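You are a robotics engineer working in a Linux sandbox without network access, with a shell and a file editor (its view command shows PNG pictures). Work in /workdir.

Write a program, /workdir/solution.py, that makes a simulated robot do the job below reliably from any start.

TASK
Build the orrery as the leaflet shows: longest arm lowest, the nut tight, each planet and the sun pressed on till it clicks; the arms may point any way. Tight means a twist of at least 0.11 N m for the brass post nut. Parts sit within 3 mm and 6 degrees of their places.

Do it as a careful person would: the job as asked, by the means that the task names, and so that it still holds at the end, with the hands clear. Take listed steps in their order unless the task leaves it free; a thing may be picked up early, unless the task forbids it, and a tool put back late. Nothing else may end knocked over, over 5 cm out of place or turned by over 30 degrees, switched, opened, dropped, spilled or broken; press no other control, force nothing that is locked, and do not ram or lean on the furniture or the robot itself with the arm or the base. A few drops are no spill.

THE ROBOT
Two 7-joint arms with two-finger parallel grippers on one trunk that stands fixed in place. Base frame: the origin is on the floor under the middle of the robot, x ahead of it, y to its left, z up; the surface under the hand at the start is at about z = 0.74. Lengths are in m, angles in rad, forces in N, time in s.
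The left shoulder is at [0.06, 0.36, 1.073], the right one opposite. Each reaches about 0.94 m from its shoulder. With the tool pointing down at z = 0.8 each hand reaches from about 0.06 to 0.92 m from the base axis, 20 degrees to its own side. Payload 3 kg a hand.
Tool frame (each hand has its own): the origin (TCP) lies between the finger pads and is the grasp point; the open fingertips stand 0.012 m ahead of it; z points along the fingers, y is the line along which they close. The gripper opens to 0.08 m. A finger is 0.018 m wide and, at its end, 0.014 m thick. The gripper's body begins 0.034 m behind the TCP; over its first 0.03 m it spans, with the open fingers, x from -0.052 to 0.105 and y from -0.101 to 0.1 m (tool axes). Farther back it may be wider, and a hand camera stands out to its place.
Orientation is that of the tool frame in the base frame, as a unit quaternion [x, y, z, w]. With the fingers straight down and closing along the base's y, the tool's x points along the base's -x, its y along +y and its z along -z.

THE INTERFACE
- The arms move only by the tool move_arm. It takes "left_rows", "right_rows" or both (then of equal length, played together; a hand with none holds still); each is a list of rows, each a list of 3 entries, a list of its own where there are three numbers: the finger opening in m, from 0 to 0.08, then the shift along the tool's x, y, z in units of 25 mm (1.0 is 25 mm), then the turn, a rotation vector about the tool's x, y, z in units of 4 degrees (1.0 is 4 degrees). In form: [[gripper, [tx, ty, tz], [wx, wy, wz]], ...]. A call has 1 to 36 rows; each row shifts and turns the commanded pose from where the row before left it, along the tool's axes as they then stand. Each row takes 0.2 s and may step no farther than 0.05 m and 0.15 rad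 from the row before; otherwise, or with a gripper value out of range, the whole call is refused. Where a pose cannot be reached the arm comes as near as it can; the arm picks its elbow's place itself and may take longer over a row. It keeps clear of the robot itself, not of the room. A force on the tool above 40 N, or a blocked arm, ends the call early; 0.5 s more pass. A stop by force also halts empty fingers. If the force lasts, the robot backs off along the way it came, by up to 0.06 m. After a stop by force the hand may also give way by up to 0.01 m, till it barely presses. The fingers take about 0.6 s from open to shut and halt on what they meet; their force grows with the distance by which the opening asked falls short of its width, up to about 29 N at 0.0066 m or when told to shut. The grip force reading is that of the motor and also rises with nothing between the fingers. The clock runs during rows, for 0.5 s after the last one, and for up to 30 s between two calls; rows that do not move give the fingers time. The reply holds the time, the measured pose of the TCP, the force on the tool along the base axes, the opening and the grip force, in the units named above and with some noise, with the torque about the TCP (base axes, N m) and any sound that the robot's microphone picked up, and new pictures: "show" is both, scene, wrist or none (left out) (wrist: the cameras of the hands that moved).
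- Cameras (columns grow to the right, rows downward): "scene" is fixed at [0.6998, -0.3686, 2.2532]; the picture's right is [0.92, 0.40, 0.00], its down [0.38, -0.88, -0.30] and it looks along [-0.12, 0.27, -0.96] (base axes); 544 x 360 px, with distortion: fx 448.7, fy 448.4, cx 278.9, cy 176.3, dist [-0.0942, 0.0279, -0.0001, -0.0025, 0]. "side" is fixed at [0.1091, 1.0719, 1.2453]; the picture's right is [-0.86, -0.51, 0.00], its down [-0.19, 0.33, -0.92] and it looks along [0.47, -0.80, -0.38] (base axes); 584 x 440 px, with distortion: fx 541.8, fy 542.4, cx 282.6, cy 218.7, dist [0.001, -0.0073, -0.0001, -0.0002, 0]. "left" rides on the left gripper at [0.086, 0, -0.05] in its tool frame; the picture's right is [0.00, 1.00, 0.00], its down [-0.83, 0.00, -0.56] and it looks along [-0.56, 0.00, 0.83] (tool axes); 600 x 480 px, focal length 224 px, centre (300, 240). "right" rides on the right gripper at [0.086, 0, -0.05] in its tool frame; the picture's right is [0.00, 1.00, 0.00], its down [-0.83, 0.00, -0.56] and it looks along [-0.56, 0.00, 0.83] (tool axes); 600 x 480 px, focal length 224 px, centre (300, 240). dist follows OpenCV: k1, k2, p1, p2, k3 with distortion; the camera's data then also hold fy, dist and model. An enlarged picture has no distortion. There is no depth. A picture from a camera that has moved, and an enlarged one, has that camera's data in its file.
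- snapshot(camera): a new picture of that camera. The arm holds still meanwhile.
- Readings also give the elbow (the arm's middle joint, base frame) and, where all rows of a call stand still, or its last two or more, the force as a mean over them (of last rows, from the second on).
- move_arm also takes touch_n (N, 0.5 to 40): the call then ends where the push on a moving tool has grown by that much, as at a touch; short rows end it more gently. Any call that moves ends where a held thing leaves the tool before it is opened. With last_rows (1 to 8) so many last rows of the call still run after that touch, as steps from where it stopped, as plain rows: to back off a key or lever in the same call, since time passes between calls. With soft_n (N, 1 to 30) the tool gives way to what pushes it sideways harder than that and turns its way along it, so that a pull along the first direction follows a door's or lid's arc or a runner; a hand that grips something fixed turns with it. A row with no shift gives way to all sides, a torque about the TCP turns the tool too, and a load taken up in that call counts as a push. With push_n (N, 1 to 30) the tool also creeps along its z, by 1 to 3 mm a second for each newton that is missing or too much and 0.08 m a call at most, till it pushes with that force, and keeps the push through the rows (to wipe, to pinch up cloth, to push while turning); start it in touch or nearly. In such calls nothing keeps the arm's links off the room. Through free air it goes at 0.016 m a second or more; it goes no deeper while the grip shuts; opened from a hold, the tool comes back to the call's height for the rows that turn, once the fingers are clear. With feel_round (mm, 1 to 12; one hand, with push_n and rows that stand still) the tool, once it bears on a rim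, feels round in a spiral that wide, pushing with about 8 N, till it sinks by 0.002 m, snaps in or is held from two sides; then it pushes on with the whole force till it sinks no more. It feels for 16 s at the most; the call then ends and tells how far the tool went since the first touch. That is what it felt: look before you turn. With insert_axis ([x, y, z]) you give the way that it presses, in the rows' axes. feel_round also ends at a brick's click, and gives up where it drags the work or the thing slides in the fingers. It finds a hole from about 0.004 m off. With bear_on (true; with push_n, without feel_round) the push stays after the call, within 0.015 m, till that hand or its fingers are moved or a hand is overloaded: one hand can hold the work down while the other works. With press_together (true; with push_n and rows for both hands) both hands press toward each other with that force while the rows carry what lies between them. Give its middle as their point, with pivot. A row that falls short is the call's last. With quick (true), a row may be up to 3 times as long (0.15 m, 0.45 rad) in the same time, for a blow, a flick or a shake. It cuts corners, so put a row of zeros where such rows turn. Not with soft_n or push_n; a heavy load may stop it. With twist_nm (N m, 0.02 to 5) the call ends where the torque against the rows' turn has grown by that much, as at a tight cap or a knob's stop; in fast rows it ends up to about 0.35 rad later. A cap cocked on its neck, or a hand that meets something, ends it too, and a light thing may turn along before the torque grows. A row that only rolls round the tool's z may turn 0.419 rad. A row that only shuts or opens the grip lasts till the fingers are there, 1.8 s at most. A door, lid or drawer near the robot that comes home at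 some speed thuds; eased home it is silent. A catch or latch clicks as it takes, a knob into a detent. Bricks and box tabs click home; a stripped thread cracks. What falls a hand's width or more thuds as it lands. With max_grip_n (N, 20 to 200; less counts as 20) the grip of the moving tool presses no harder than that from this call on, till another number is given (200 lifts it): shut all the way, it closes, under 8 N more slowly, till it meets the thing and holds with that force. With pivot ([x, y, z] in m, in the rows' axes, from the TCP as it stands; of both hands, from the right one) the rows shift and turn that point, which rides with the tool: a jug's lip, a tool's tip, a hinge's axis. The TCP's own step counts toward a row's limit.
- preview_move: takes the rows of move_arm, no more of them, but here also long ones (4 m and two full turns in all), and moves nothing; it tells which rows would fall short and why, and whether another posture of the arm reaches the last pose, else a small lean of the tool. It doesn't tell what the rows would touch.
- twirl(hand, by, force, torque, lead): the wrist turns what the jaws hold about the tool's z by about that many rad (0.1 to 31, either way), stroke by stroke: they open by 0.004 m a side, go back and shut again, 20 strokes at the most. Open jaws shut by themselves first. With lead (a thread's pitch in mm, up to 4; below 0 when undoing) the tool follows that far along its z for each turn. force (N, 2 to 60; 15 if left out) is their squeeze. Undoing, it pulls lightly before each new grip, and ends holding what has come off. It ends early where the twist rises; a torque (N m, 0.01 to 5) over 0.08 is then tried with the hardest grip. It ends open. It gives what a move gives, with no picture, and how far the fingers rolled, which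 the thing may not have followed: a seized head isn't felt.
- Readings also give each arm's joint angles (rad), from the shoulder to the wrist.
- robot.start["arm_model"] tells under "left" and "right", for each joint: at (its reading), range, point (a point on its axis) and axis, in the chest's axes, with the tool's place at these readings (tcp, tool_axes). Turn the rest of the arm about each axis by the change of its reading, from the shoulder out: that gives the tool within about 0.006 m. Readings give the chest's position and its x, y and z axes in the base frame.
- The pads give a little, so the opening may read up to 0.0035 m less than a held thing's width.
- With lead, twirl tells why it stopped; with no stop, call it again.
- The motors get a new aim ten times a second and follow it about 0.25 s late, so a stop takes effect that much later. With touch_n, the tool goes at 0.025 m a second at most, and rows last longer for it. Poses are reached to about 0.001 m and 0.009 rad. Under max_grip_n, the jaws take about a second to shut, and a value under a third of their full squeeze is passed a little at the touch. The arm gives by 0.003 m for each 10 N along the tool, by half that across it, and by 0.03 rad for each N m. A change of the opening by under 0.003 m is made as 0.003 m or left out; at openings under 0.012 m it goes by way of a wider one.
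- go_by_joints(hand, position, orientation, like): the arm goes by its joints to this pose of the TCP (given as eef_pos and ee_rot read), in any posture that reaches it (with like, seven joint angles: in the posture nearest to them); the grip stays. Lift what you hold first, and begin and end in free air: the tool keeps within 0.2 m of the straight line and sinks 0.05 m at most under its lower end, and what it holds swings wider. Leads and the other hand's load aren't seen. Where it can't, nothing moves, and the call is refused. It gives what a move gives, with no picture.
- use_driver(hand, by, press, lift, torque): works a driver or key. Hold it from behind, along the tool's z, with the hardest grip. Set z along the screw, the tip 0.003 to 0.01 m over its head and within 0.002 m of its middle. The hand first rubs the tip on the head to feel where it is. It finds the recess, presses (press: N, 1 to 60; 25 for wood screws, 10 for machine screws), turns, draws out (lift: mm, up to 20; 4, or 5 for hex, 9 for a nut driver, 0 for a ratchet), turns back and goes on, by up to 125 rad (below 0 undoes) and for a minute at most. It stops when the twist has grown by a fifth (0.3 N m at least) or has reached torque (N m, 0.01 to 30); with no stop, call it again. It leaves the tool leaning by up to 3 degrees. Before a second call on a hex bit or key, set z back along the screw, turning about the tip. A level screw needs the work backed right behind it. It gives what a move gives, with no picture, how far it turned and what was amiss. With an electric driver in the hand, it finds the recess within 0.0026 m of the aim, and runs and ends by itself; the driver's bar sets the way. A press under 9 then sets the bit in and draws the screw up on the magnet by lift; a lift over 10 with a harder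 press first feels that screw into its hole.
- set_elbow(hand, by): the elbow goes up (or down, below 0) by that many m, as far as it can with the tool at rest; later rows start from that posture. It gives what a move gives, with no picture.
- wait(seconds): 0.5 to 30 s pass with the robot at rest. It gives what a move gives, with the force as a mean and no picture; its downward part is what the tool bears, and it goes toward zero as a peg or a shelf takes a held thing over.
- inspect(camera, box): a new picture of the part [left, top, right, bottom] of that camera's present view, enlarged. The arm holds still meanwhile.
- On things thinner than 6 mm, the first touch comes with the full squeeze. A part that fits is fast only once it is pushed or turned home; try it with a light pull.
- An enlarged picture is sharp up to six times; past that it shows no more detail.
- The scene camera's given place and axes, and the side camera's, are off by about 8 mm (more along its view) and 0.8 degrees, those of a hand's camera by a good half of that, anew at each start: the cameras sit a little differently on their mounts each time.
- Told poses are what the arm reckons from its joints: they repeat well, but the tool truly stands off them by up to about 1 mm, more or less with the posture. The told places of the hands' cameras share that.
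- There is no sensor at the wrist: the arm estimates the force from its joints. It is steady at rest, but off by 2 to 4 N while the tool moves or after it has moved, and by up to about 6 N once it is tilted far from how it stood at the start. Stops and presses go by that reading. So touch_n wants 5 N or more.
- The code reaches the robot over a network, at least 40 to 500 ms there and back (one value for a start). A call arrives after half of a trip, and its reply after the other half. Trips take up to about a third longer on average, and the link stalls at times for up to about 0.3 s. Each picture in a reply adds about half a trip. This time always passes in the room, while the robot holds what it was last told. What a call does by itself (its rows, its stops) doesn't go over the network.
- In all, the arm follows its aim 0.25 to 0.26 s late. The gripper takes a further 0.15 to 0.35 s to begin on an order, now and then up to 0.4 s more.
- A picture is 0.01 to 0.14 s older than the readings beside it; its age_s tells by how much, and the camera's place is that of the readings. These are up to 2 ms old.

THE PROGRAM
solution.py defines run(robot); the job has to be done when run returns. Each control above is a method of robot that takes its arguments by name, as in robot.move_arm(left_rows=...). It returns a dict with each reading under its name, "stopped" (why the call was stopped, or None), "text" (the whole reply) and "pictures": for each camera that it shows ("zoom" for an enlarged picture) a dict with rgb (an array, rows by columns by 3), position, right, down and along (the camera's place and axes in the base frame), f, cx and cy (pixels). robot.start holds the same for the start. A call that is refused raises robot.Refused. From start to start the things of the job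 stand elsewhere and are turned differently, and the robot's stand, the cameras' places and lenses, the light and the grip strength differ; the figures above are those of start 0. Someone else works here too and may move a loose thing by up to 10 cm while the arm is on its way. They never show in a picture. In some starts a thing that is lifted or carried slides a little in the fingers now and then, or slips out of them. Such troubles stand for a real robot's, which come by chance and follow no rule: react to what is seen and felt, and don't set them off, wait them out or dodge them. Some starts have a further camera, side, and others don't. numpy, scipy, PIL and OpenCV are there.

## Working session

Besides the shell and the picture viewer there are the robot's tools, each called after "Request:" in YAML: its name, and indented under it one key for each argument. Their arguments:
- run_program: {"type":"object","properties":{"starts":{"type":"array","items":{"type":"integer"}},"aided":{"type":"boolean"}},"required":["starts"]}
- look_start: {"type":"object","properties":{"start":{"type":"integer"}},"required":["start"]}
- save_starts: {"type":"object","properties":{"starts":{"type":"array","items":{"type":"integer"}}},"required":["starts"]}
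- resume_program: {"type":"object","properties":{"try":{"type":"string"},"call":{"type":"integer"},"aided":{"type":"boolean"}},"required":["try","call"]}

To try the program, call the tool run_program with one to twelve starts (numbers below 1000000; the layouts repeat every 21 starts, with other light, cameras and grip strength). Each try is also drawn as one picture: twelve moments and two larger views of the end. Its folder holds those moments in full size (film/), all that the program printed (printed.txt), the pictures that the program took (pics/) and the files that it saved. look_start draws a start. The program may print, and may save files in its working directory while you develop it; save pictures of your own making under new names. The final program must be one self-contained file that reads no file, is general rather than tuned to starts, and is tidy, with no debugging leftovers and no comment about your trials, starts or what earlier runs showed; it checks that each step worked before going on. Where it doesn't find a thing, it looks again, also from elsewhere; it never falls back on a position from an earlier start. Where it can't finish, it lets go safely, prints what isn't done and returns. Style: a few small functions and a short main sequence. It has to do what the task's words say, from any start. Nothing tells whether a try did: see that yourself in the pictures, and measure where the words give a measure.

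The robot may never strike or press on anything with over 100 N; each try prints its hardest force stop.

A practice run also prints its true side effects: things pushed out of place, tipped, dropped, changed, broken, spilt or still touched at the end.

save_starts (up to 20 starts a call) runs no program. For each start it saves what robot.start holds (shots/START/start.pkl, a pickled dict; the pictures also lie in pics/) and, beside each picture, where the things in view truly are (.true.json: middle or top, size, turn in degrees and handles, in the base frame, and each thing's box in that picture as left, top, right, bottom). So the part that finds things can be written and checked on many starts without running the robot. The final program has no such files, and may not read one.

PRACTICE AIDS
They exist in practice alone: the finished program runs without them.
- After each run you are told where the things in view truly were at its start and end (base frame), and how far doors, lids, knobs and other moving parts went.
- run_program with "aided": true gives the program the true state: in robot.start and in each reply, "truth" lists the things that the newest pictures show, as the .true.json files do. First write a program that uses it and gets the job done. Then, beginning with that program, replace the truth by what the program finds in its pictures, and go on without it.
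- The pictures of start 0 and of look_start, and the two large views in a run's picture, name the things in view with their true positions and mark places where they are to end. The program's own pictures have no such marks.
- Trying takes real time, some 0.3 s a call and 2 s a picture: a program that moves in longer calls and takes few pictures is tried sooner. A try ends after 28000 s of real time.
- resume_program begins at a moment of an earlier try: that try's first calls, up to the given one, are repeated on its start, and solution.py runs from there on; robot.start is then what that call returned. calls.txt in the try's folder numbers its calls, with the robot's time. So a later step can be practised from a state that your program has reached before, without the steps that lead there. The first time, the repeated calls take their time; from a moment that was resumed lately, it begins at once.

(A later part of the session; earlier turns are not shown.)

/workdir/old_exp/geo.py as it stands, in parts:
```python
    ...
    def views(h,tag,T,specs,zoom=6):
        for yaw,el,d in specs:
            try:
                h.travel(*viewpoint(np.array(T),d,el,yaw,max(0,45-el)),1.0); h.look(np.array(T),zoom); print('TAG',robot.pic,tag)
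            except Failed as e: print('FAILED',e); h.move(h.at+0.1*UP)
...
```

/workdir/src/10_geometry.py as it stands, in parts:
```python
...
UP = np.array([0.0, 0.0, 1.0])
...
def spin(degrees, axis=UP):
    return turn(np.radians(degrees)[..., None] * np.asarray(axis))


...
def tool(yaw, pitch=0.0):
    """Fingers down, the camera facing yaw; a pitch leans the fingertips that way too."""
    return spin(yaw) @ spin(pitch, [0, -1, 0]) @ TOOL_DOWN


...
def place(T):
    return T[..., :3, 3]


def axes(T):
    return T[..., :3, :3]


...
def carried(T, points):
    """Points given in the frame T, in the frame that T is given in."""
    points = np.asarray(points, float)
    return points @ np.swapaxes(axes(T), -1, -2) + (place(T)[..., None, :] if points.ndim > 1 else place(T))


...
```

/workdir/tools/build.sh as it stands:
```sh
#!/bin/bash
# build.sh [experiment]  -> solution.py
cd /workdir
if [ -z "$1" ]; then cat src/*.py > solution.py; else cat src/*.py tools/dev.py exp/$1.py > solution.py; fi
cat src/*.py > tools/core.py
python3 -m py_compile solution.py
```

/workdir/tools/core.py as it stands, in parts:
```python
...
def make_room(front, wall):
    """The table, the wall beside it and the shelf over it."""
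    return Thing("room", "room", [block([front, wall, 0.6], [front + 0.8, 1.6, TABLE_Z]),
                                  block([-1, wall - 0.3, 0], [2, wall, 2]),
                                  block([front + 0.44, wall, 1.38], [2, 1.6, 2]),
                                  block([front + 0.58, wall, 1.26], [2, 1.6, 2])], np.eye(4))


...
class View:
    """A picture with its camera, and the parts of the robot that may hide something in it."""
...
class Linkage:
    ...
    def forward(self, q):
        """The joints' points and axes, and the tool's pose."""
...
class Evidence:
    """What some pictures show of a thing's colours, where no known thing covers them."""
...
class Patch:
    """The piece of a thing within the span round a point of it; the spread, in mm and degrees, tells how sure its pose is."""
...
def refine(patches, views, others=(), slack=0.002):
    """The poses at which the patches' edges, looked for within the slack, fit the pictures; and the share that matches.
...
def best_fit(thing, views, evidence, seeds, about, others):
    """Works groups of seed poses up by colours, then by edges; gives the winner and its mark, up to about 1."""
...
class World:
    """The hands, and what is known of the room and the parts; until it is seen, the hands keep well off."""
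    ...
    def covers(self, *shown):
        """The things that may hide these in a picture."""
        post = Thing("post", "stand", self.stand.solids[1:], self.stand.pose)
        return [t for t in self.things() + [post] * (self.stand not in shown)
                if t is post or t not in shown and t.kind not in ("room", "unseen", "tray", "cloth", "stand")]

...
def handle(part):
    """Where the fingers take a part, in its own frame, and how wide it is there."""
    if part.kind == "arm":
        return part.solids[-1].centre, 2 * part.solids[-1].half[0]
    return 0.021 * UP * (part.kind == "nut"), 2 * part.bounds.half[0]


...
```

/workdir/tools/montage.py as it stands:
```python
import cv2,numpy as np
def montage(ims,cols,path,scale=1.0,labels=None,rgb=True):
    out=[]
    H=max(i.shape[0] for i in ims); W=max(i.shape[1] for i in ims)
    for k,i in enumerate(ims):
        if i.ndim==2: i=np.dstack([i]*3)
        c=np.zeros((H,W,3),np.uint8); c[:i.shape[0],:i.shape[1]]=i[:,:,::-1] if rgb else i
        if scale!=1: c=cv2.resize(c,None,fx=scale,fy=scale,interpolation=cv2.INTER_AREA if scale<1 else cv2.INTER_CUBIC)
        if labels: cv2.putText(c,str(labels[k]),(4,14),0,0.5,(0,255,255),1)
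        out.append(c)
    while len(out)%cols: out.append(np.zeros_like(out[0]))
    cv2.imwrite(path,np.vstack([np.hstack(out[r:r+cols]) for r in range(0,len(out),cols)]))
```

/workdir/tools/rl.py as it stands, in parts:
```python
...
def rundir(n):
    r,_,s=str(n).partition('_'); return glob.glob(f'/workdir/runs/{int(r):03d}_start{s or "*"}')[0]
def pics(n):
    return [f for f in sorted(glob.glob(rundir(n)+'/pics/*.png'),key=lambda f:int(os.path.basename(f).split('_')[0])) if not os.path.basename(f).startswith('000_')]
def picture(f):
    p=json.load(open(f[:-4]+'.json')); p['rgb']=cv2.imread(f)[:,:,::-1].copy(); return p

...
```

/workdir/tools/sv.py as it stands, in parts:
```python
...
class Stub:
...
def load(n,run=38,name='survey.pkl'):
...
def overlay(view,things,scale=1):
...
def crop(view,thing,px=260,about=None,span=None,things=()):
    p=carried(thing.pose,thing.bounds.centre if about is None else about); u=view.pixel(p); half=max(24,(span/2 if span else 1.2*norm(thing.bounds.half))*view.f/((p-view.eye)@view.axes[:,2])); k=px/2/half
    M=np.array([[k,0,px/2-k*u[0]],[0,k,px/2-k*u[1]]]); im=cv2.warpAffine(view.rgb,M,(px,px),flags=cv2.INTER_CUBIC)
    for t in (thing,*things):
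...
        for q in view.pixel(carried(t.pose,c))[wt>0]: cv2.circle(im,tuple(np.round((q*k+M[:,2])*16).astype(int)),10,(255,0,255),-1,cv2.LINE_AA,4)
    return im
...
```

```bash
cd /workdir && cat src/70_steps.py src/90_main.py exp/full.py tools/mk.py tools/dev.py tools/sv.py
```

```text
# ---------------------------------------------------------------- taking and setting down

def pick(world, hand, part, goal, opening):
    """Comes down over the part, takes it and lifts it."""
    hand.other.park()
    hand.grip(opening)
    hand.travel(shifted(goal, HOVER * UP))
    hand.move(goal, touch_n=9)
    point, width = handle(part)
    if place(hand.pose)[2] < place(goal)[2] + 0.003:
        hand.grip(0)
    if not -0.007 < hand.width - width < 0.003:
        hand.grip(opening)
        hand.move(shifted(goal, HOVER * UP))
        raise Failed(f"the fingers did not get the {part.name}")
    grasp = inv(hand.pose) @ part.pose
    hand.held, hand.grasp = part, shifted(grasp, -carried(grasp, point) * [0, 1, 0])
    on_post = norm(place(part.pose)[:2] - place(world.stand.pose)[:2]) < 0.008
    rise = max(HOVER, on_post * (TABLE_Z + POST_HEIGHT + 0.01 - place(part.pose)[2]))
    if hand.move(shifted(hand.aim, rise * UP), touch_n=12):
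        hand.move(goal, touch_n=9)
        hand.let_go()
        raise Failed(f"the {part.name} is caught")


def lay_down(world, hand):
    """Sets the held part down on a free spot."""
    hand.other.park()
    plan = plan_rest(world, hand, hand.held, hand.grasp)
    if not plan:
        raise NoWay(f"there is no place to set the {hand.held.name} down")
    hand.travel(shifted(plan[0], HOVER * UP))
    hand.move(plan[0], touch_n=9)
    hand.let_go()


def clear_site(world):
    """Moves aside the loose parts that the arms to come would shut in or knock against."""
    for part in (world.parts[name] for name in ORDER):
        ghosts = world.ghosts(part)
        if part.fitted or part.pose is None or not ghosts:
            continue
        gap = clearance(beads_at(part.pose[None], part.beads), ghosts, 0.12)[0]
        if gap < 0.008 or gap < 0.12 and not picks(world, part, [t for t in world.things() if t.kind == "room" or t.fitted] + ghosts):
            with suppress(NoWay):
                find(world, part)
                hand, goal, opening = choose_pick(world, part, plan_rest)
                pick(world, hand, part, goal, opening)
                lay_down(world, hand)
                find(world, part)


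# ---------------------------------------------------------------- putting together

def watch(world, hand):
    """Measures the held part and what it goes onto, with both hands' cameras."""
    part, joint = hand.held, world.joint(hand.held)
    mouth = carried(joint.seat, joint.tip + joint.depth * UP)
    middle = (carried(joint.base.pose, mouth) + carried(part.pose, joint.tip)) / 2
    views = [eye.look(middle, 0.045 + max(2 * handle(part)[1], 0.03)) for eye in (hand, hand.other)]
    part.pose, others, grip = views[0].tool @ hand.grasp, world.covers(part, joint.base), handle(part)[0]
    turns = spin(np.arange(-180, 180, 6) * (part.kind != "sun"), views[0].tool[:3, 1])
    slid = pose(carried(part.pose, grip) - turns @ axes(part.pose) @ grip, turns @ axes(part.pose))
    part.pose, mark = best_fit(part, views, Evidence(part, views, others), [part.pose[None], slid], grip, others + [joint.base])
    base = Patch(joint.base, mouth, 0.035, (2, 2, 2, 2, 2, 0.1) if part.kind in ("planet", "ring") else (2, 2, 0.5, 0.1, 0.1, 0.1))
    (joint.base.pose,), match = refine([base], views, others + [part], 0.004)
    (part.pose, joint.base.pose), both = refine([Patch(part, joint.tip), base], views, others + [part, joint.base], 0.001)
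    hand.grasp = inv(views[0].tool) @ part.pose
    print("watch", round(mark, 2), round(match, 2), round(both, 2))
    if both < 0.35:
        raise Failed(f"the {part.name} cannot be made out in the fingers")


def offset(world, part):
    """The part's seat, turned as the part is; how far its leading point is from its place, and how far it leans."""
    seat, tip = world.seat(part), world.joint(part).tip
    seat = pose(place(seat), swing(axis(part.pose), axis(seat)) @ axes(part.pose))
    return seat, carried(inv(seat), carried(part.pose, tip)) - tip, angle(axis(part.pose), axis(seat))


def line_up(world, hand, bias=np.zeros(3)):
    """Brings the held part to 3 mm over what it goes onto; gives the tool's pose with the part on its seat."""
    part, depth = hand.held, world.joint(hand.held).depth
    for k in range(6):
        watch(world, hand)
        seat, miss, lean = offset(world, part)
        print("miss", np.round(1000 * (miss - bias - depth * UP), 2), round(lean, 1))
        if norm((miss - bias)[:2]) < 0.0003 + 0.0001 * k and lean < 2 + 0.3 * k and miss[2] < depth + 0.006:
            return shifted(hand.aim, -miss[2] * axis(seat))
        above = [seat @ pose(bias + (depth + gap) * UP) @ inv(hand.grasp) for gap in (0.011, 0.003)]
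        if hand.check(np.array(above), hand.width, [t for t in hand.obstacles() if t is not world.joint(part).base])[1].min() < 0:
            raise NoWay(f"the {part.name} has turned too far in the fingers")
        hand.move(above[0], 0.04)
        hand.move(above[1], 0.012)
    raise Failed(f"the {part.name} cannot be lined up")


def slide_on(world, hand):
    """Slides an arm down the post, with a look to see that its hub has passed the shoulder below the thread."""
    arm = hand.held
    past = world.joint(arm).depth - (POST_HEIGHT - SHOULDER_HEIGHT) - 0.008
    for bias in np.array([[0.5, 0, 0], [1, 0, 0], [0.3, 0.6, 0], [0.3, -0.6, 0]]) / 1000:
        home = line_up(world, hand, bias)
        over = hand.aim
        hand.move(shifted(home, past * UP), 0.015, touch_n=9)
        watch(world, hand)
        print("past", np.round(1000 * (offset(world, arm)[1] - past * UP), 1))
        if abs(offset(world, arm)[1][2] - past) < 0.003:
            return hand.move(shifted(home, -0.008 * socket_top(arm)[0] * UP), touch_n=10)
        hand.move(shifted(over, 0.006 * UP), 0.03)
    raise Failed(f"the {arm.name} does not slide onto the post")


def set_on(world, hand):
    """Lowers the nut onto the start of the thread, or the ring to just over Saturn's flange."""
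    hand.move(shifted(line_up(world, hand), (0.008 if hand.held.kind == "nut" else 0.001) * UP), 0.012, touch_n=8)


def press_on(world, hand):
    """Presses the sun or a planet on, in small steps, till it clicks."""
    home, up = line_up(world, hand), axis(world.seat(hand.held))
    rest, world.told = hand.force, ""
    for height in np.arange(world.joint(hand.held).depth, -0.016, -0.0015):
        hand.move(shifted(home, height * up), 0.012)
        if "snap" in world.told:
            return hand.move(home, 0.02)
        if (hand.force - rest) @ up > 30:
            break
    raise Failed(f"the {hand.held.name} did not click")


def steady(world, helper, arm, hold):
    """Takes the arm by its rod, so that it cannot give way."""
    within = inv(arm.pose) @ hold
    helper.grip(ROD_OPENING)
    helper.travel(shifted(hold, -RETREAT * axis(hold)))
    measure_arm(world, arm, [helper.look(carried(arm.pose, socket_top(arm) - 0.03 * UP), 0.13)], 12)
    hold = arm.pose @ within
    for back in (0.02, 0):
        helper.move(shifted(hold, -back * axis(hold)), 0.03)
    helper.grip(0)
    if not 0.002 < helper.width < 0.012:
        raise Failed(f"the fingers did not get the {arm.name}")


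def put_on(world, hand, goal, hold):
    """Carries the held part to the orrery and puts it on, while the other hand watches or steadies the arm."""
    part, joint, helper = hand.held, world.joint(hand.held), hand.other
    above = shifted(goal, (joint.depth + 0.022) * UP)
    mouth = carried(world.seat(part), joint.tip + joint.depth * UP)
    try:
        if hold is not None:
            steady(world, helper, joint.base, hold)
        hand.travel(above)
        if hold is None:
            helper.face(mouth, 25, 0.2, unlike=carried(above, CAMERA_AT), besides=hand.body(hand.linkage.solve(goal[None])[0][0]))
        try:
            {"arm": slide_on, "nut": set_on, "ring": set_on}.get(part.kind, press_on)(world, hand)
            hand.let_go()
        except Failed:
            hand.move(shifted(hand.aim, (place(above) - place(hand.aim))[2] * UP), 0.03)
            raise
    finally:
        if hold is not None and helper.opening == 0:
            helper.let_go()


def tighten(world, nut):
    """Takes the nut from straight above and turns it down till it is tight."""
    point = carried(nut.pose, (NUT_HEIGHT - 0.002) * UP)
    poses, opening = pose(point, tool(YAWS)), handle(nut)[1] + 0.008
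    options = [(gap + 0.001 * world.jitter(1)[0] - 0.002 * abs(q[6]), hand, T) for hand in world.hands
               for T, q, gap in zip(poses, *hand.check_way(poses, HOVER * UP, opening, world.things(), 0.001)) if gap > 0.001]
    if not options:
        raise NoWay("no hand gets at the nut")
    _, hand, goal = max(options, key=lambda option: option[0])
    hand.other.park()
    hand.grip(opening)
    hand.travel(shifted(goal, 0.035 * UP))
    (nut.pose,), _ = refine([Patch(nut, NUT_HEIGHT * UP, spread=(2, 2, 0.1, 0.5, 0.5, 0.1))], [hand.look(point, 0.08)], world.covers(nut), 0.003)
    goal = pose(carried(nut.pose, (NUT_HEIGHT - 0.002) * UP), axes(goal))
    hand.move(shifted(goal, 0.02 * UP), 0.04)
    hand.move(goal, 0.015, touch_n=9)
    tight = 0
    for _ in range(6):
        if tight < 2:
            world.told = ""
            hand.call("twirl", hand=hand.side, by=20, force=20, torque=TORQUE, lead=1.5)
            tight += "rose to the torque" in world.told
    hand.aim = hand.pose
    hand.grip(opening)
    hand.move(shifted(hand.aim, HOVER * UP), 0.05)
    return tight == 2


def seated(world, part):
    """Looks from two sides whether the part sits on its seat; where it hangs near it instead, notes its pose."""
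    joint, seat = world.joint(part), world.seat(part)
    middle, span = carried(seat, part.bounds.centre), 2 * norm(part.bounds.half) + 0.06
    views = two_looks(world, middle, span, 25, 35)
    others = world.covers(part, joint.base)
    turns, rises = grid(np.arange(-45, 46, 3) * (part.kind == "arm"), np.arange(0, joint.depth + 0.002, 0.002))
    seeds = seat @ pose(rises[:, None] * UP, spin(turns))
    T, mark = best_fit(part, views, Evidence(part, views, others), [seat[None], seeds], joint.tip, others + [joint.base])
    print("seated mark", round(mark, 2))
    if mark < SURE - 0.08:
        return False
    part.pose = T
    if part.kind in ("planet", "ring"):
        (joint.base.pose,), _ = refine([Patch(joint.base, place(joint.seat), 0.06)], views, others + [part], 0.004)
    _, miss, lean = offset(world, part)
    print("seated", np.round(1000 * miss, 1), round(lean, 1))
    return norm(miss[:2]) < 0.003 and miss[2] < 0.0025 and lean < 5.5


# ---------------------------------------------------------------- the job

def mount(world, part):
    """One go at a part: puts it on, or sets it down where the next go has a better chance."""
    find(world, part)
    hand, goal, opening = choose_pick(world, part, plan_fit, plan_rest)
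    pick(world, hand, part, goal, opening)
    for _ in range(3):
        plan = plan_fit(world, hand, part, hand.grasp)
        if not plan:
            break
        try:
            return put_on(world, hand, *plan)
        except Failed as trouble:
            if not hand.held:
                raise
            print(f"Trying again: {trouble}.")
            world.setbacks += 1
    lay_down(world, hand)


def build(world, part):
    """Goes at a part till it is seen to sit on its seat."""
    world.setbacks = 0
    for _ in range(8):
        try:
            if part.kind == "arm":
                clear_site(world)
            mount(world, part)
        except Failed as trouble:
            print(f"Trying again: {trouble}.")
            world.setbacks += 1
        if part.pose is not None and norm(place(part.pose) - place(world.seat(part))) < 0.15 and place(part.pose)[2] > TABLE_Z + 0.03:
            if part.kind == "nut":
                tighten(world, part)
            review(world)
            if seated(world, part):
                part.fitted = True
                return
    raise Failed(f"the {part.name} would not go on")
def save_state(w):
    return dict(parts={n:(p.pose,p.fitted) for n,p in w.parts.items()},props=[p.pose for p in w.props],corner=w.corner,mount={h.side:h.mount for h in w.hands},cast={h.side:h.cast for h in w.hands})
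def load_state(w,d):
    for n,(T,f) in d['parts'].items(): w.parts[n].pose=None if T is None else np.array(T); w.parts[n].fitted=f
    for p,T in zip(w.props,d['props']): p.pose=None if T is None else np.array(T)
    w.corner=np.array(d['corner']); w.room=make_room(*w.corner[:2]); w.unseen=[]
    for h in w.hands: h.mount,h.cast=np.array(d['mount'][h.side]),np.array(d['cast'][h.side])
STATE=None; STEPS=ORDER; BASE=0
#CONFIG
def go(robot):
    w=World(robot); robot.n=BASE; states={}; looks={}
    look=Hand.look
    def keep(h,point,span):
        v=look(h,point,span); looks[robot.pic]=dict(side=h.side,own=(h.joints,h.width),other=(h.other.joints,h.other.width),depth=v.f/v.scale,point=point,state=save_state(w),held=[(k.side,k.held.name,k.grasp) for k in w.hands if k.held]); return v
    Hand.look=keep
    try:
        if STATE: load_state(w,STATE)
        else: take_stock(w); print('STOCK missing',[n for n,p in w.parts.items() if p.pose is None])
        for name in STEPS:
            if w.parts[name].fitted: continue
            states[robot.n]=save_state(w); print('STEP',name,'at call',robot.n)
            build(w,w.parts[name])
        states[robot.n]=save_state(w); print('DONE at call',robot.n)
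    finally:
        pickle.dump(dict(states=states,looks=looks,start={k:v for k,v in robot.start.items() if k!='pictures'},truth=robot.truth),open('log.pkl','wb'))
"""mk.py [RUN_START CALL] [python lines...]: builds solution.py with exp/full.py, resuming from a saved state."""
import sys,os,pickle,glob,numpy as np
a=sys.argv[1:]; cfg=''
def plain(x):
    if isinstance(x,dict): return {k:plain(v) for k,v in x.items()}
    if isinstance(x,(list,tuple)): return [plain(v) for v in x]
    return x.tolist() if isinstance(x,(np.ndarray,np.generic)) else x
if a and a[0][0].isdigit():
    r,_,s=a[0].partition('_'); d=pickle.load(open(glob.glob(f'/workdir/runs/{int(r):03d}_start{s or "*"}')[0]+'/log.pkl','rb'))
    cfg=f"STATE={plain(d['states'][int(a[1])])!r}; BASE={a[1]}\n"; a=a[2:]
open('/workdir/exp/cur.py','w').write(open('/workdir/exp/full.py').read().replace('#CONFIG',cfg+'\n'.join(a)))
os.system('/workdir/tools/build.sh cur')


# ================= development harness (not part of the final program)
import pickle, time as _time
np.set_printoptions(precision=4, suppress=True, linewidth=170)
class Spy:
    def __init__(s, robot):
        s._r = robot; s.n = 0; s.pic = 0; s.start = robot.start; s.Refused = robot.Refused; s.truth = {t['name']: t for t in robot.start.get('truth') or []}; s.t = robot.start['t']; s.cpu = _time.process_time()
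    def __getattr__(s, name):
        f = getattr(s._r, name)
        def call(**kw):
            cpu = _time.process_time() - s.cpu; cpu = f'cpu{cpu:.0f}' if cpu > 2 else ''
            s.n += 1
            try: r = f(**kw)
            except s.Refused as e: print(f'#{s.n} REFUSED', name, e); raise
            finally: s.cpu = _time.process_time()
            s.t = r.get('t', s.t); s.last = r
            for t in r.get('truth') or []: s.truth[t['name']] = t
            extra = [l for l in r['text'].split('\n') if not l.startswith(('t:', 'left_', 'right_', 'chest', 'left joints', 'right joints', 'truth')) and 'times; it has' not in l and l.strip()]
            opts = {k: v for k, v in kw.items() if k not in ('hand', 'position', 'orientation', 'like', 'left_rows', 'right_rows')}
            if name in ('inspect', 'snapshot'):
                s.pic += 1; print(f'#{s.n} pic{s.pic}', kw['camera'], cpu, extra or '')
            elif 'left_eef_pos' in r:
                h = kw.get('hand') or ('left' if 'left_rows' in kw else 'right'); R = Rotation.from_quat(r[h + '_ee_rot']).as_matrix()
                yp = f"y{heading(np.cross(R[:, 1], UP)):.0f} p{np.degrees(np.arctan2(-R[2, 0], -R[2, 2])):.0f}"
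                print(f'#{s.n} t={s.t:.0f}', h[0].upper(), name[:4], opts or '', r[h + '_eef_pos'], yp, 'F', np.round(r[h + '_contact_force']).astype(int).tolist(), 'w', r[h + '_gripper_width'], cpu, extra or '')
            else: print(f'#{s.n}', name, opts, extra)
            return r
        return call
    def true(s, name):
        return next(t for n, t in s.truth.items() if name in n)
def quiet(): print(' ' * 2100)
def run(robot):
    try: go(Spy(robot))
    except (Failed, robot.Refused) as e: print('FAILED', repr(e))
    finally: quiet()
from rl import *
class Stub:
    def __init__(s,start): s.start=start
def load(n,run=38,name='survey.pkl'):
    d=pickle.load(open(rundir(f'{run}_{n}')+'/'+name,'rb')); w=World(Stub(d['start'])); V=[]
    for h in w.hands: h.mount,h.cast=d['mount'][h.side],d['cast'][h.side]
    for e in d['views']:
        h=w.left if e['side']=='left' else w.right
        (h.joints,h.width),(h.other.joints,h.other.width)=e['own'],e['other']; V.append(View(e['picture'],h,e['depth'])); V[-1].tag=e['tag']; V[-1].point=e['point']
    w.corner=d['corner']; w.room=make_room(*w.corner[:2]); w.truth=d['truth']; w.V=V; w.d=d
    w.S=[v for v in V[2:] if v.tag=='stock' and abs(v.point[2]-TABLE_Z)<1e-6]
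    return w
def ortho(w,views=None,z=0.745,res=0.002):
    X,Y=np.meshgrid(w.corner[0]+np.arange(.66,-.06,-res),w.corner[1]+np.arange(1.5,-0.04,-res),indexing='ij'); P=np.dstack([X,Y,X*0+z])
    out=np.zeros(X.shape+(3,),np.uint8); best=np.full(X.shape,9.)
    for v in views or w.S:
        u=v.pixel(P); d=np.where(v.inside(u),norm(P-v.eye,axis=-1),9); m=d<best; out[m]=sample(v.rgb,u)[m]; best=np.minimum(best,d)
    out[int(.66/res),::5]=out[::5,int(1.5/res)]=(255,0,255)
    return out
def overlay(view,things,scale=1):
    return draw(view,[carried(t.pose,c)[wt>0] for t in things for c,wt in Patch(t,np.zeros(3)).outline(view,[])],scale)
def crop(view,thing,px=260,about=None,span=None,things=()):
    p=carried(thing.pose,thing.bounds.centre if about is None else about); u=view.pixel(p); half=max(24,(span/2 if span else 1.2*norm(thing.bounds.half))*view.f/((p-view.eye)@view.axes[:,2])); k=px/2/half
    M=np.array([[k,0,px/2-k*u[0]],[0,k,px/2-k*u[1]]]); im=cv2.warpAffine(view.rgb,M,(px,px),flags=cv2.INTER_CUBIC)
    for t in (thing,*things):
      for c,wt in Patch(t,np.zeros(3)).outline(view,[]):
        for q in view.pixel(carried(t.pose,c))[wt>0]: cv2.circle(im,tuple(np.round((q*k+M[:,2])*16).astype(int)),10,(255,0,255),-1,cv2.LINE_AA,4)
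    return im
def error(w,part):
    """Distance between the truth's middle and that of the found pose, and the tilts."""
    key=part.name.split()[0]+(' arm' if part.kind=='arm' else ' ball' if part.kind=='planet' else '')
    t=[t for n,t in w.truth.items() if n.endswith(key)]
    if not t: return None
    return 1000*norm(carried(part.pose,part.bounds.centre)-t[0]['centre']), angle(axis(part.pose),UP)-t[0]['tilt']
```

```bash
cd /workdir && cat tools/rl.py tools/show.py tools/log.sh tools/sub.py; sed -n 58,150p runs/039_start1/printed.txt | cut -c1-170
```

```text
import sys,glob,json,os,re,pickle; sys.path.insert(0,'/workdir/tools')
from core import *
from montage import montage
np.set_printoptions(precision=4,suppress=True,linewidth=170)
def rundir(n):
    r,_,s=str(n).partition('_'); return glob.glob(f'/workdir/runs/{int(r):03d}_start{s or "*"}')[0]
def pics(n):
    return [f for f in sorted(glob.glob(rundir(n)+'/pics/*.png'),key=lambda f:int(os.path.basename(f).split('_')[0])) if not os.path.basename(f).startswith('000_')]
def picture(f):
    p=json.load(open(f[:-4]+'.json')); p['rgb']=cv2.imread(f)[:,:,::-1].copy(); return p

def draw(view,curves,scale=1,col=(255,0,255)):
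    im=cv2.resize(view.rgb,None,fx=scale,fy=scale,interpolation=cv2.INTER_CUBIC).copy()
    for c in curves:
        for u in view.pixel(np.atleast_2d(c)):
            if np.all(abs(u)<3000): cv2.circle(im,tuple(np.round(((u+0.5)*scale-0.5)*16).astype(int)),14,col,-1,cv2.LINE_AA,4)
    return im
def tool_of(view):
    R=view.told[1]@CAMERA_AXES.T
    return view.told[0]-R@CAMERA_AT,R
from rl import *
n=sys.argv[1]; ks=[int(k) for k in sys.argv[4:]] or range(1,len(pics(n))+1)
montage([picture(pics(n)[k-1])['rgb'] for k in ks],int(sys.argv[2]),'/workdir/view/a.png',float(sys.argv[3]),labels=list(ks))
#!/bin/bash
# log.sh RUN[_start] [from] [to]
r=${1%%_*}; s=${1#*_}; [ "$s" = "$1" ] && s='*'
grep -hv '^ *$' /workdir/runs/$(printf %03d $r)_start$s/printed.txt | grep -v '^   q' | sed -E "s/'position'.*'orientation': [^}]*//; s/move_arm //; s/_rows': /:/; s/inspect \{'camera': '(l|r)[^}]*\}/\1/" | cut -c1-${W:-220} | sed -n "${2:-1},${3:-\$}p"
def sub(path,old,new):
    path='/workdir/src/'+[f for f in __import__('os').listdir('/workdir/src') if f.startswith(str(path))][0]
    s=open(path).read(); assert s.count(old)==1,(path,old,s.count(old)); open(path,'w').write(s.replace(old,new))
def between(path,first,after,new):
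    path='/workdir/src/'+[f for f in __import__('os').listdir('/workdir/src') if f.startswith(str(path))][0]
    s=open(path).read(); assert s.count(first)==1,(first,s.count(first)); a=s.index(first); b=s.index(after,a+1) if after else len(s); open(path,'w').write(s[:a]+new+s[b:])
#58 t=104 R move  [0.5771, 0.122, 0.98] y165 p-10 F [1, -1, 0] w 0.07  
#59 pic28 right  
STOCK missing []
STEP neptune arm at call 59
#60 t=138 R go_b  [0.3401, -0.3798, 1.1202] y0 p-0 F [1, 1, -1] w 0.07 cpu81 
#61 t=140 L go_b  [0.4959, 0.2946, 1.0231] y30 p20 F [-1, 1, 1] w 0.07  
#62 pic29 left  
#63 t=146 L go_b  [0.5944, 0.3981, 1.0367] y-105 p10 F [0, 1, 0] w 0.07  
#64 pic30 left  
close neptune arm 0.84
#65 t=152 L move  [0.5942, 0.398, 1.0368] y-105 p10 F [0, 1, 0] w 0.0272 cpu3 
#66 t=154 L go_b  [0.6955, 0.3403, 0.9243] y-90 p-0 F [1, 2, 2] w 0.0272  
#67 t=157 L move {'touch_n': 9} [0.6956, 0.3407, 0.8643] y-90 p-0 F [1, 0, 2] w 0.0272  
#68 t=158 L move  [0.6955, 0.3407, 0.8643] y-90 p-0 F [1, 0, 2] w 0.0103  
#69 t=162 L move {'touch_n': 12} [0.6954, 0.3408, 0.9242] y-90 p-0 F [-1, 3, -2] w 0.0104  
#70 t=168 L go_b  [0.3821, 0.1537, 1.0179] y80 p-0 F [1, 2, -1] w 0.0104  
#71 t=171 R go_b  [0.6019, 0.0217, 0.9822] y90 p50 F [1, 0, 1] w 0.07  
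#72 pic31 left  
#73 pic32 right  
watch 0.69 0.39 0.72
miss [ 0.74  5.53 21.48] 1.2
#74 t=175 L move  [0.3816, 0.1573, 1.0077] y80 p1 F [1, 0, 1] w 0.0104  
#75 t=177 L move  [0.3817, 0.1574, 0.9986] y80 p1 F [0, 1, 1] w 0.0104  
#76 pic33 left  
#77 pic34 right  
watch 0.56 0.64 0.79
miss [0.93 1.45 3.83] 0.2
#78 t=180 L move  [0.3817, 0.157, 1.0074] y80 p1 F [1, 3, -2] w 0.0103  
#79 t=182 L move  [0.3816, 0.1572, 0.9993] y80 p1 F [1, 3, 1] w 0.0103  
#80 pic35 left  
#81 pic36 right  
watch 0.57 0.56 0.77
miss [0.58 4.24 5.54] 0.2
#82 t=185 L move  [0.3815, 0.1603, 1.0063] y80 p1 F [1, 1, -1] w 0.0103  
#83 t=187 L move  [0.3815, 0.1603, 0.9977] y80 p1 F [1, 0, 1] w 0.0103  
#84 pic37 left  
#85 pic38 right  
watch 0.63 0.54 0.73
miss [1.22 2.67 4.39] 0.3
#86 t=190 L move  [0.3814, 0.1624, 1.0044] y80 p1 F [1, 0, 0] w 0.0103  
#87 t=192 L move  [0.3815, 0.1622, 0.9971] y80 p1 F [1, 1, 2] w 0.0103  
#88 pic39 left  
#89 pic40 right  
watch 0.55 0.45 0.71
miss [1.08 2.59 4.7 ] 0.2
#90 t=195 L move  [0.3813, 0.165, 1.0038] y80 p1 F [2, 2, -1] w 0.0103  
#91 t=196 L move  [0.3813, 0.1646, 0.9967] y80 p1 F [1, 2, 2] w 0.0103  
#92 pic41 left  
#93 pic42 right  
watch 0.54 0.39 0.68
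miss [0.58 4.7  6.56] 0.1
#94 t=200 L move  [0.3815, 0.1687, 1.0013] y80 p1 F [2, 0, 0] w 0.0103  
#95 t=201 L move  [0.3815, 0.1689, 0.9944] y80 p1 F [1, 0, 1] w 0.0103  
#96 t=203 L move  [0.3818, 0.1686, 1.0179] y80 p1 F [0, 1, -1] w 0.0103  
Trying again: the neptune arm cannot be lined up.
#97 t=204 L go_b  [0.3829, 0.1714, 1.0128] y80 p1 F [0, 1, 1] w 0.0103  
#98 t=206 R go_b  [0.6211, 0.0578, 0.9915] y105 p40 F [2, -1, 0] w 0.07  
#99 pic43 left  
#100 pic44 right  
watch 0.67 0.22 0.58
miss [-2.45 -5.86 23.26] 0.5
#101 t=209 L move  [0.3791, 0.1661, 1.0025] y80 p1 F [0, 2, 0] w 0.0103  
#102 t=211 L move  [0.3793, 0.1663, 0.9956] y80 p1 F [-1, 1, 2] w 0.0103  
#103 pic45 left  
#104 pic46 right  
watch 0.71 0.37 0.68
miss [ 0.95 -1.01  6.57] 0.5
#105 t=214 L move  [0.3792, 0.1638, 1.0024] y80 p2 F [0, 2, -2] w 0.0103  
#106 t=216 L move  [0.3798, 0.1634, 0.9947] y80 p2 F [1, 3, 2] w 0.0103  
#107 pic47 left  
#108 pic48 right  
watch 0.71 0.37 0.71
miss [-0.68  0.37  6.01] 0.8
#109 t=220 L move  [0.3791, 0.1637, 1.0032] y80 p1 F [1, 1, -3] w 0.0103  
#110 t=221 L move  [0.3793, 0.1634, 0.9957] y80 p1 F [1, 2, 2] w 0.0104  
#111 pic49 left  
#112 pic50 right  
watch 0.72 0.39 0.72
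miss [0.39 0.07 5.39] 0.4
#113 t=226 L move {'touch_n': 9} [0.3796, 0.1633, 0.9707] y80 p1 F [-1, 1, 3] w 0.011  
#114 pic51 left  
#115 pic52 right  
watch 0.5 0.39 0.45
past [-10.   -2.4  20.8]
#116 t=230 L move  [0.379, 0.1637, 1.001] y80 p1 F [-1, 1, -1] w 0.0103  
#117 pic53 left  
#118 pic54 right  
watch 0.56 0.41 0.53
miss [ 1.93 -0.74  5.82] 0.9
#119 t=233 L move  [0.3782, 0.1616, 1.0041] y80 p2 F [0, 3, -1] w 0.0103  
#120 t=234 L move  [0.3788, 0.1611, 0.9969] y80 p2 F [2, 1, 1] w 0.0103  
#121 pic55 left  
#122 pic56 right  
```

```bash
cd /workdir && cat > tools/rp.py <<'EOF'
"""replay: R=Replay('39_1'); w=R.world(pic); v=R.view(w,pic)"""
from sv import *
class Replay:
    def __init__(s,run):
        s.run=run; s.d=pickle.load(open(rundir(run)+'/log.pkl','rb')); s.files=[f for f in pics(run) if f.endswith('zoom.png')]; s.truth=s.d['truth']
    def world(s,k):
        w=World(Stub(s.d['start'])); e=s.d['looks'][k]; d=e['state']
        for n,(T,f) in d['parts'].items(): w.parts[n].pose=None if T is None else np.array(T); w.parts[n].fitted=f
        for p,T in zip(w.props,d['props']): p.pose=T
        w.corner=np.array(d['corner']); w.room=make_room(*w.corner[:2]); w.unseen=[]; w.truth=s.truth
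        for h in w.hands: h.mount,h.cast=np.array(d['mount'][h.side]),np.array(d['cast'][h.side])
        for side,name,grasp in e['held']:
            h=getattr(w,side); h.held,h.grasp=w.parts[name],grasp
        s.pose(w,k); return w
    def pose(s,w,k):
        e=s.d['looks'][k]; h=getattr(w,e['side']); (h.joints,h.width),(h.other.joints,h.other.width)=e['own'],e['other']
        for g in w.hands: g.pose=g.aim=g.linkage.forward(g.joints[None])[2][0]
        return h
    def view(s,w,k):
        h=s.pose(w,k); v=View(picture(s.files[k-1]),h,s.d['looks'][k]['depth']); v.point=s.d['looks'][k]['point']; h.pose=h.aim=v.tool; return v
def show(ims,cols,scale=1,labels=None): montage(ims,cols,'/workdir/view/a.png',scale,labels=labels)
EOF
cd tools && cat > t.py <<'EOF'
from rp import *
R=Replay('39_1'); ims=[]
for k in (31,32,33,34):
    w=R.world(k); v=R.view(w,k); ims.append(overlay(v,[w.stand,w.parts['neptune arm']]))
show(ims,2)
print(R.d['looks'][31]['state']['parts']['stand'][0][:3,3],R.d['looks'][33]['state']['parts']['stand'][0][:3,3],R.d['looks'][35]['state']['parts']['stand'][0][:3,3])
EOF
export OMP_NUM_THREADS=1; ./build.sh >/dev/null; python3 t.py; ls ../runs/039_start1/pics | head; grep -i "stand" ../shots/1/pics/*scene.true.json | head -3 | cut -c1-300
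```

```text
[0.6018 0.1153 0.74  ] [0.6018 0.1179 0.7397] [0.6018 0.119  0.7391]
000_left.json
000_left.png
000_right.json
000_right.png
000_scene.json
000_scene.png
000_side.json
000_side.png
003_zoom.json
003_zoom.png
{"time_s": 0.0, "things": [{"name": "orrery stand", "centre": [0.602, 0.115, 0.811], "size": [0.15, 0.15, 0.141], "yaw": 12.0, "tilt": 0, "foot_top_z": [0.74, 0.881], "box": [275, 166, 316, 207]}, {"name": "blue neptune arm", "centre": [0.58, 0.342, 0.808], "size": [0.241, 0.025, 0.118], "yaw": 0.0,
```

View /workdir/view/a.png

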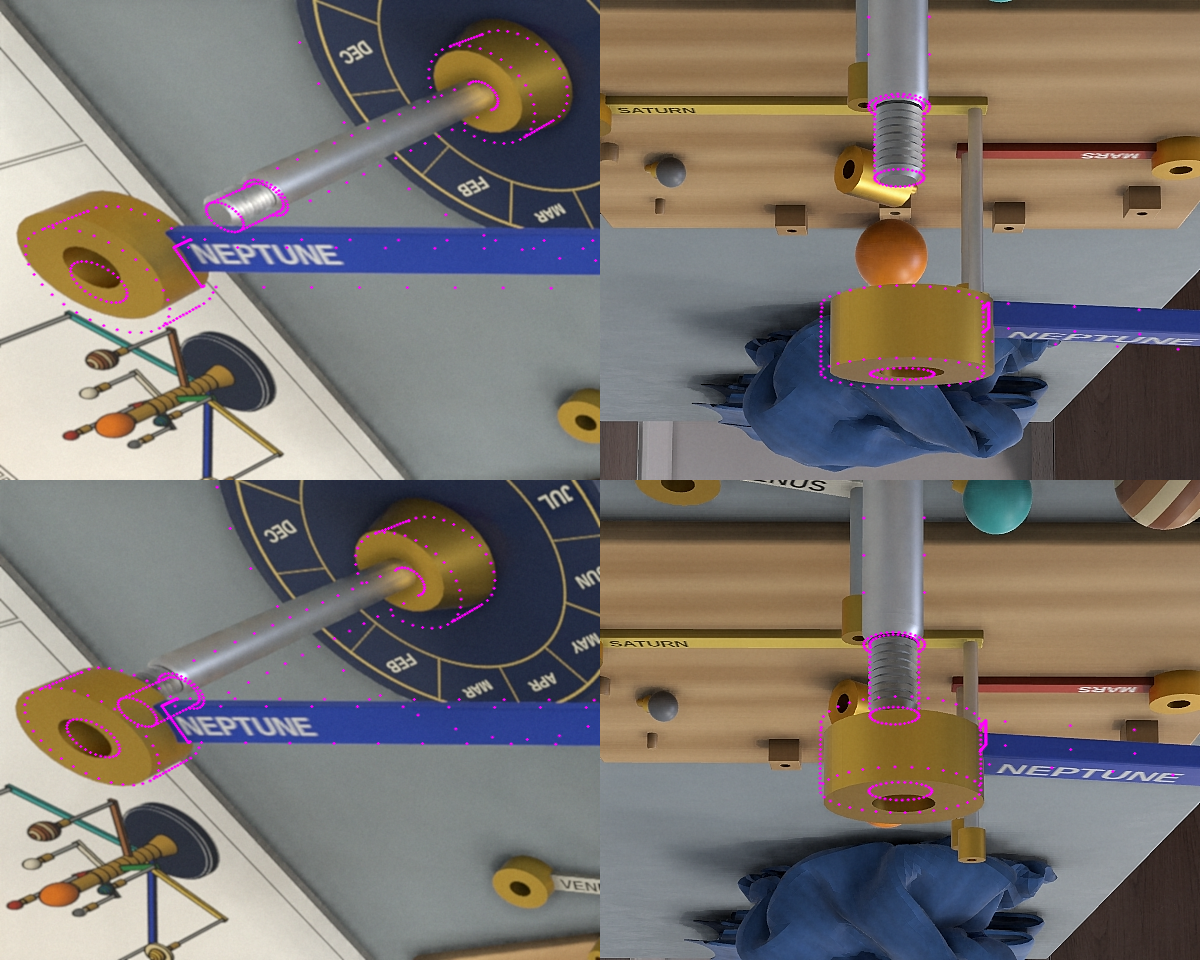

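```bash
cd /workdir/tools && cat > t.py <<'EOF'
from rp import *
R=Replay('39_1'); ims=[]
k=31
world=w=R.world(k); views=[R.view(w,k),R.view(w,k+1)]; hand=w.left
part, joint = hand.held, world.joint(hand.held)
mouth = carried(joint.seat, joint.tip + joint.depth * UP)
part.pose, others, grip = views[0].tool @ hand.grasp, world.covers(part, joint.base), handle(part)[0]
def snap(tag):
    print(tag,place(part.pose),place(joint.base.pose))
    for v in views: ims.append(crop(v,part,400,about=np.array([0,0,-0.012]),span=0.075,things=[joint.base]))
turns = spin(np.arange(-180, 180, 6) * (part.kind != "sun"), views[0].tool[:3, 1])
slid = pose(carried(part.pose, grip) - turns @ axes(part.pose) @ grip, turns @ axes(part.pose))
part.pose, mark = best_fit(part, views, Evidence(part, views, others), [part.pose[None], slid], grip, others + [joint.base])
snap('best')
base = Patch(joint.base, mouth, 0.035, (2, 2, 0.5, 0.1, 0.1, 0.1))
(joint.base.pose,), match = refine([base], views, others + [part], 0.004)
snap('base')
(part.pose, joint.base.pose), both = refine([Patch(part, joint.tip), base], views, others + [part, joint.base], 0.001)
snap('both')
show([ims[i] for i in (0,2,4,1,3,5)],3)
EOF
export OMP_NUM_THREADS=1; python3 t.py
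```

```text
best [0.5996 0.1127 0.9022] [0.6018 0.1153 0.74  ]
base [0.5996 0.1127 0.9022] [0.6021 0.118  0.7396]
both [0.5996 0.1127 0.9022] [0.6018 0.1179 0.7397]
```

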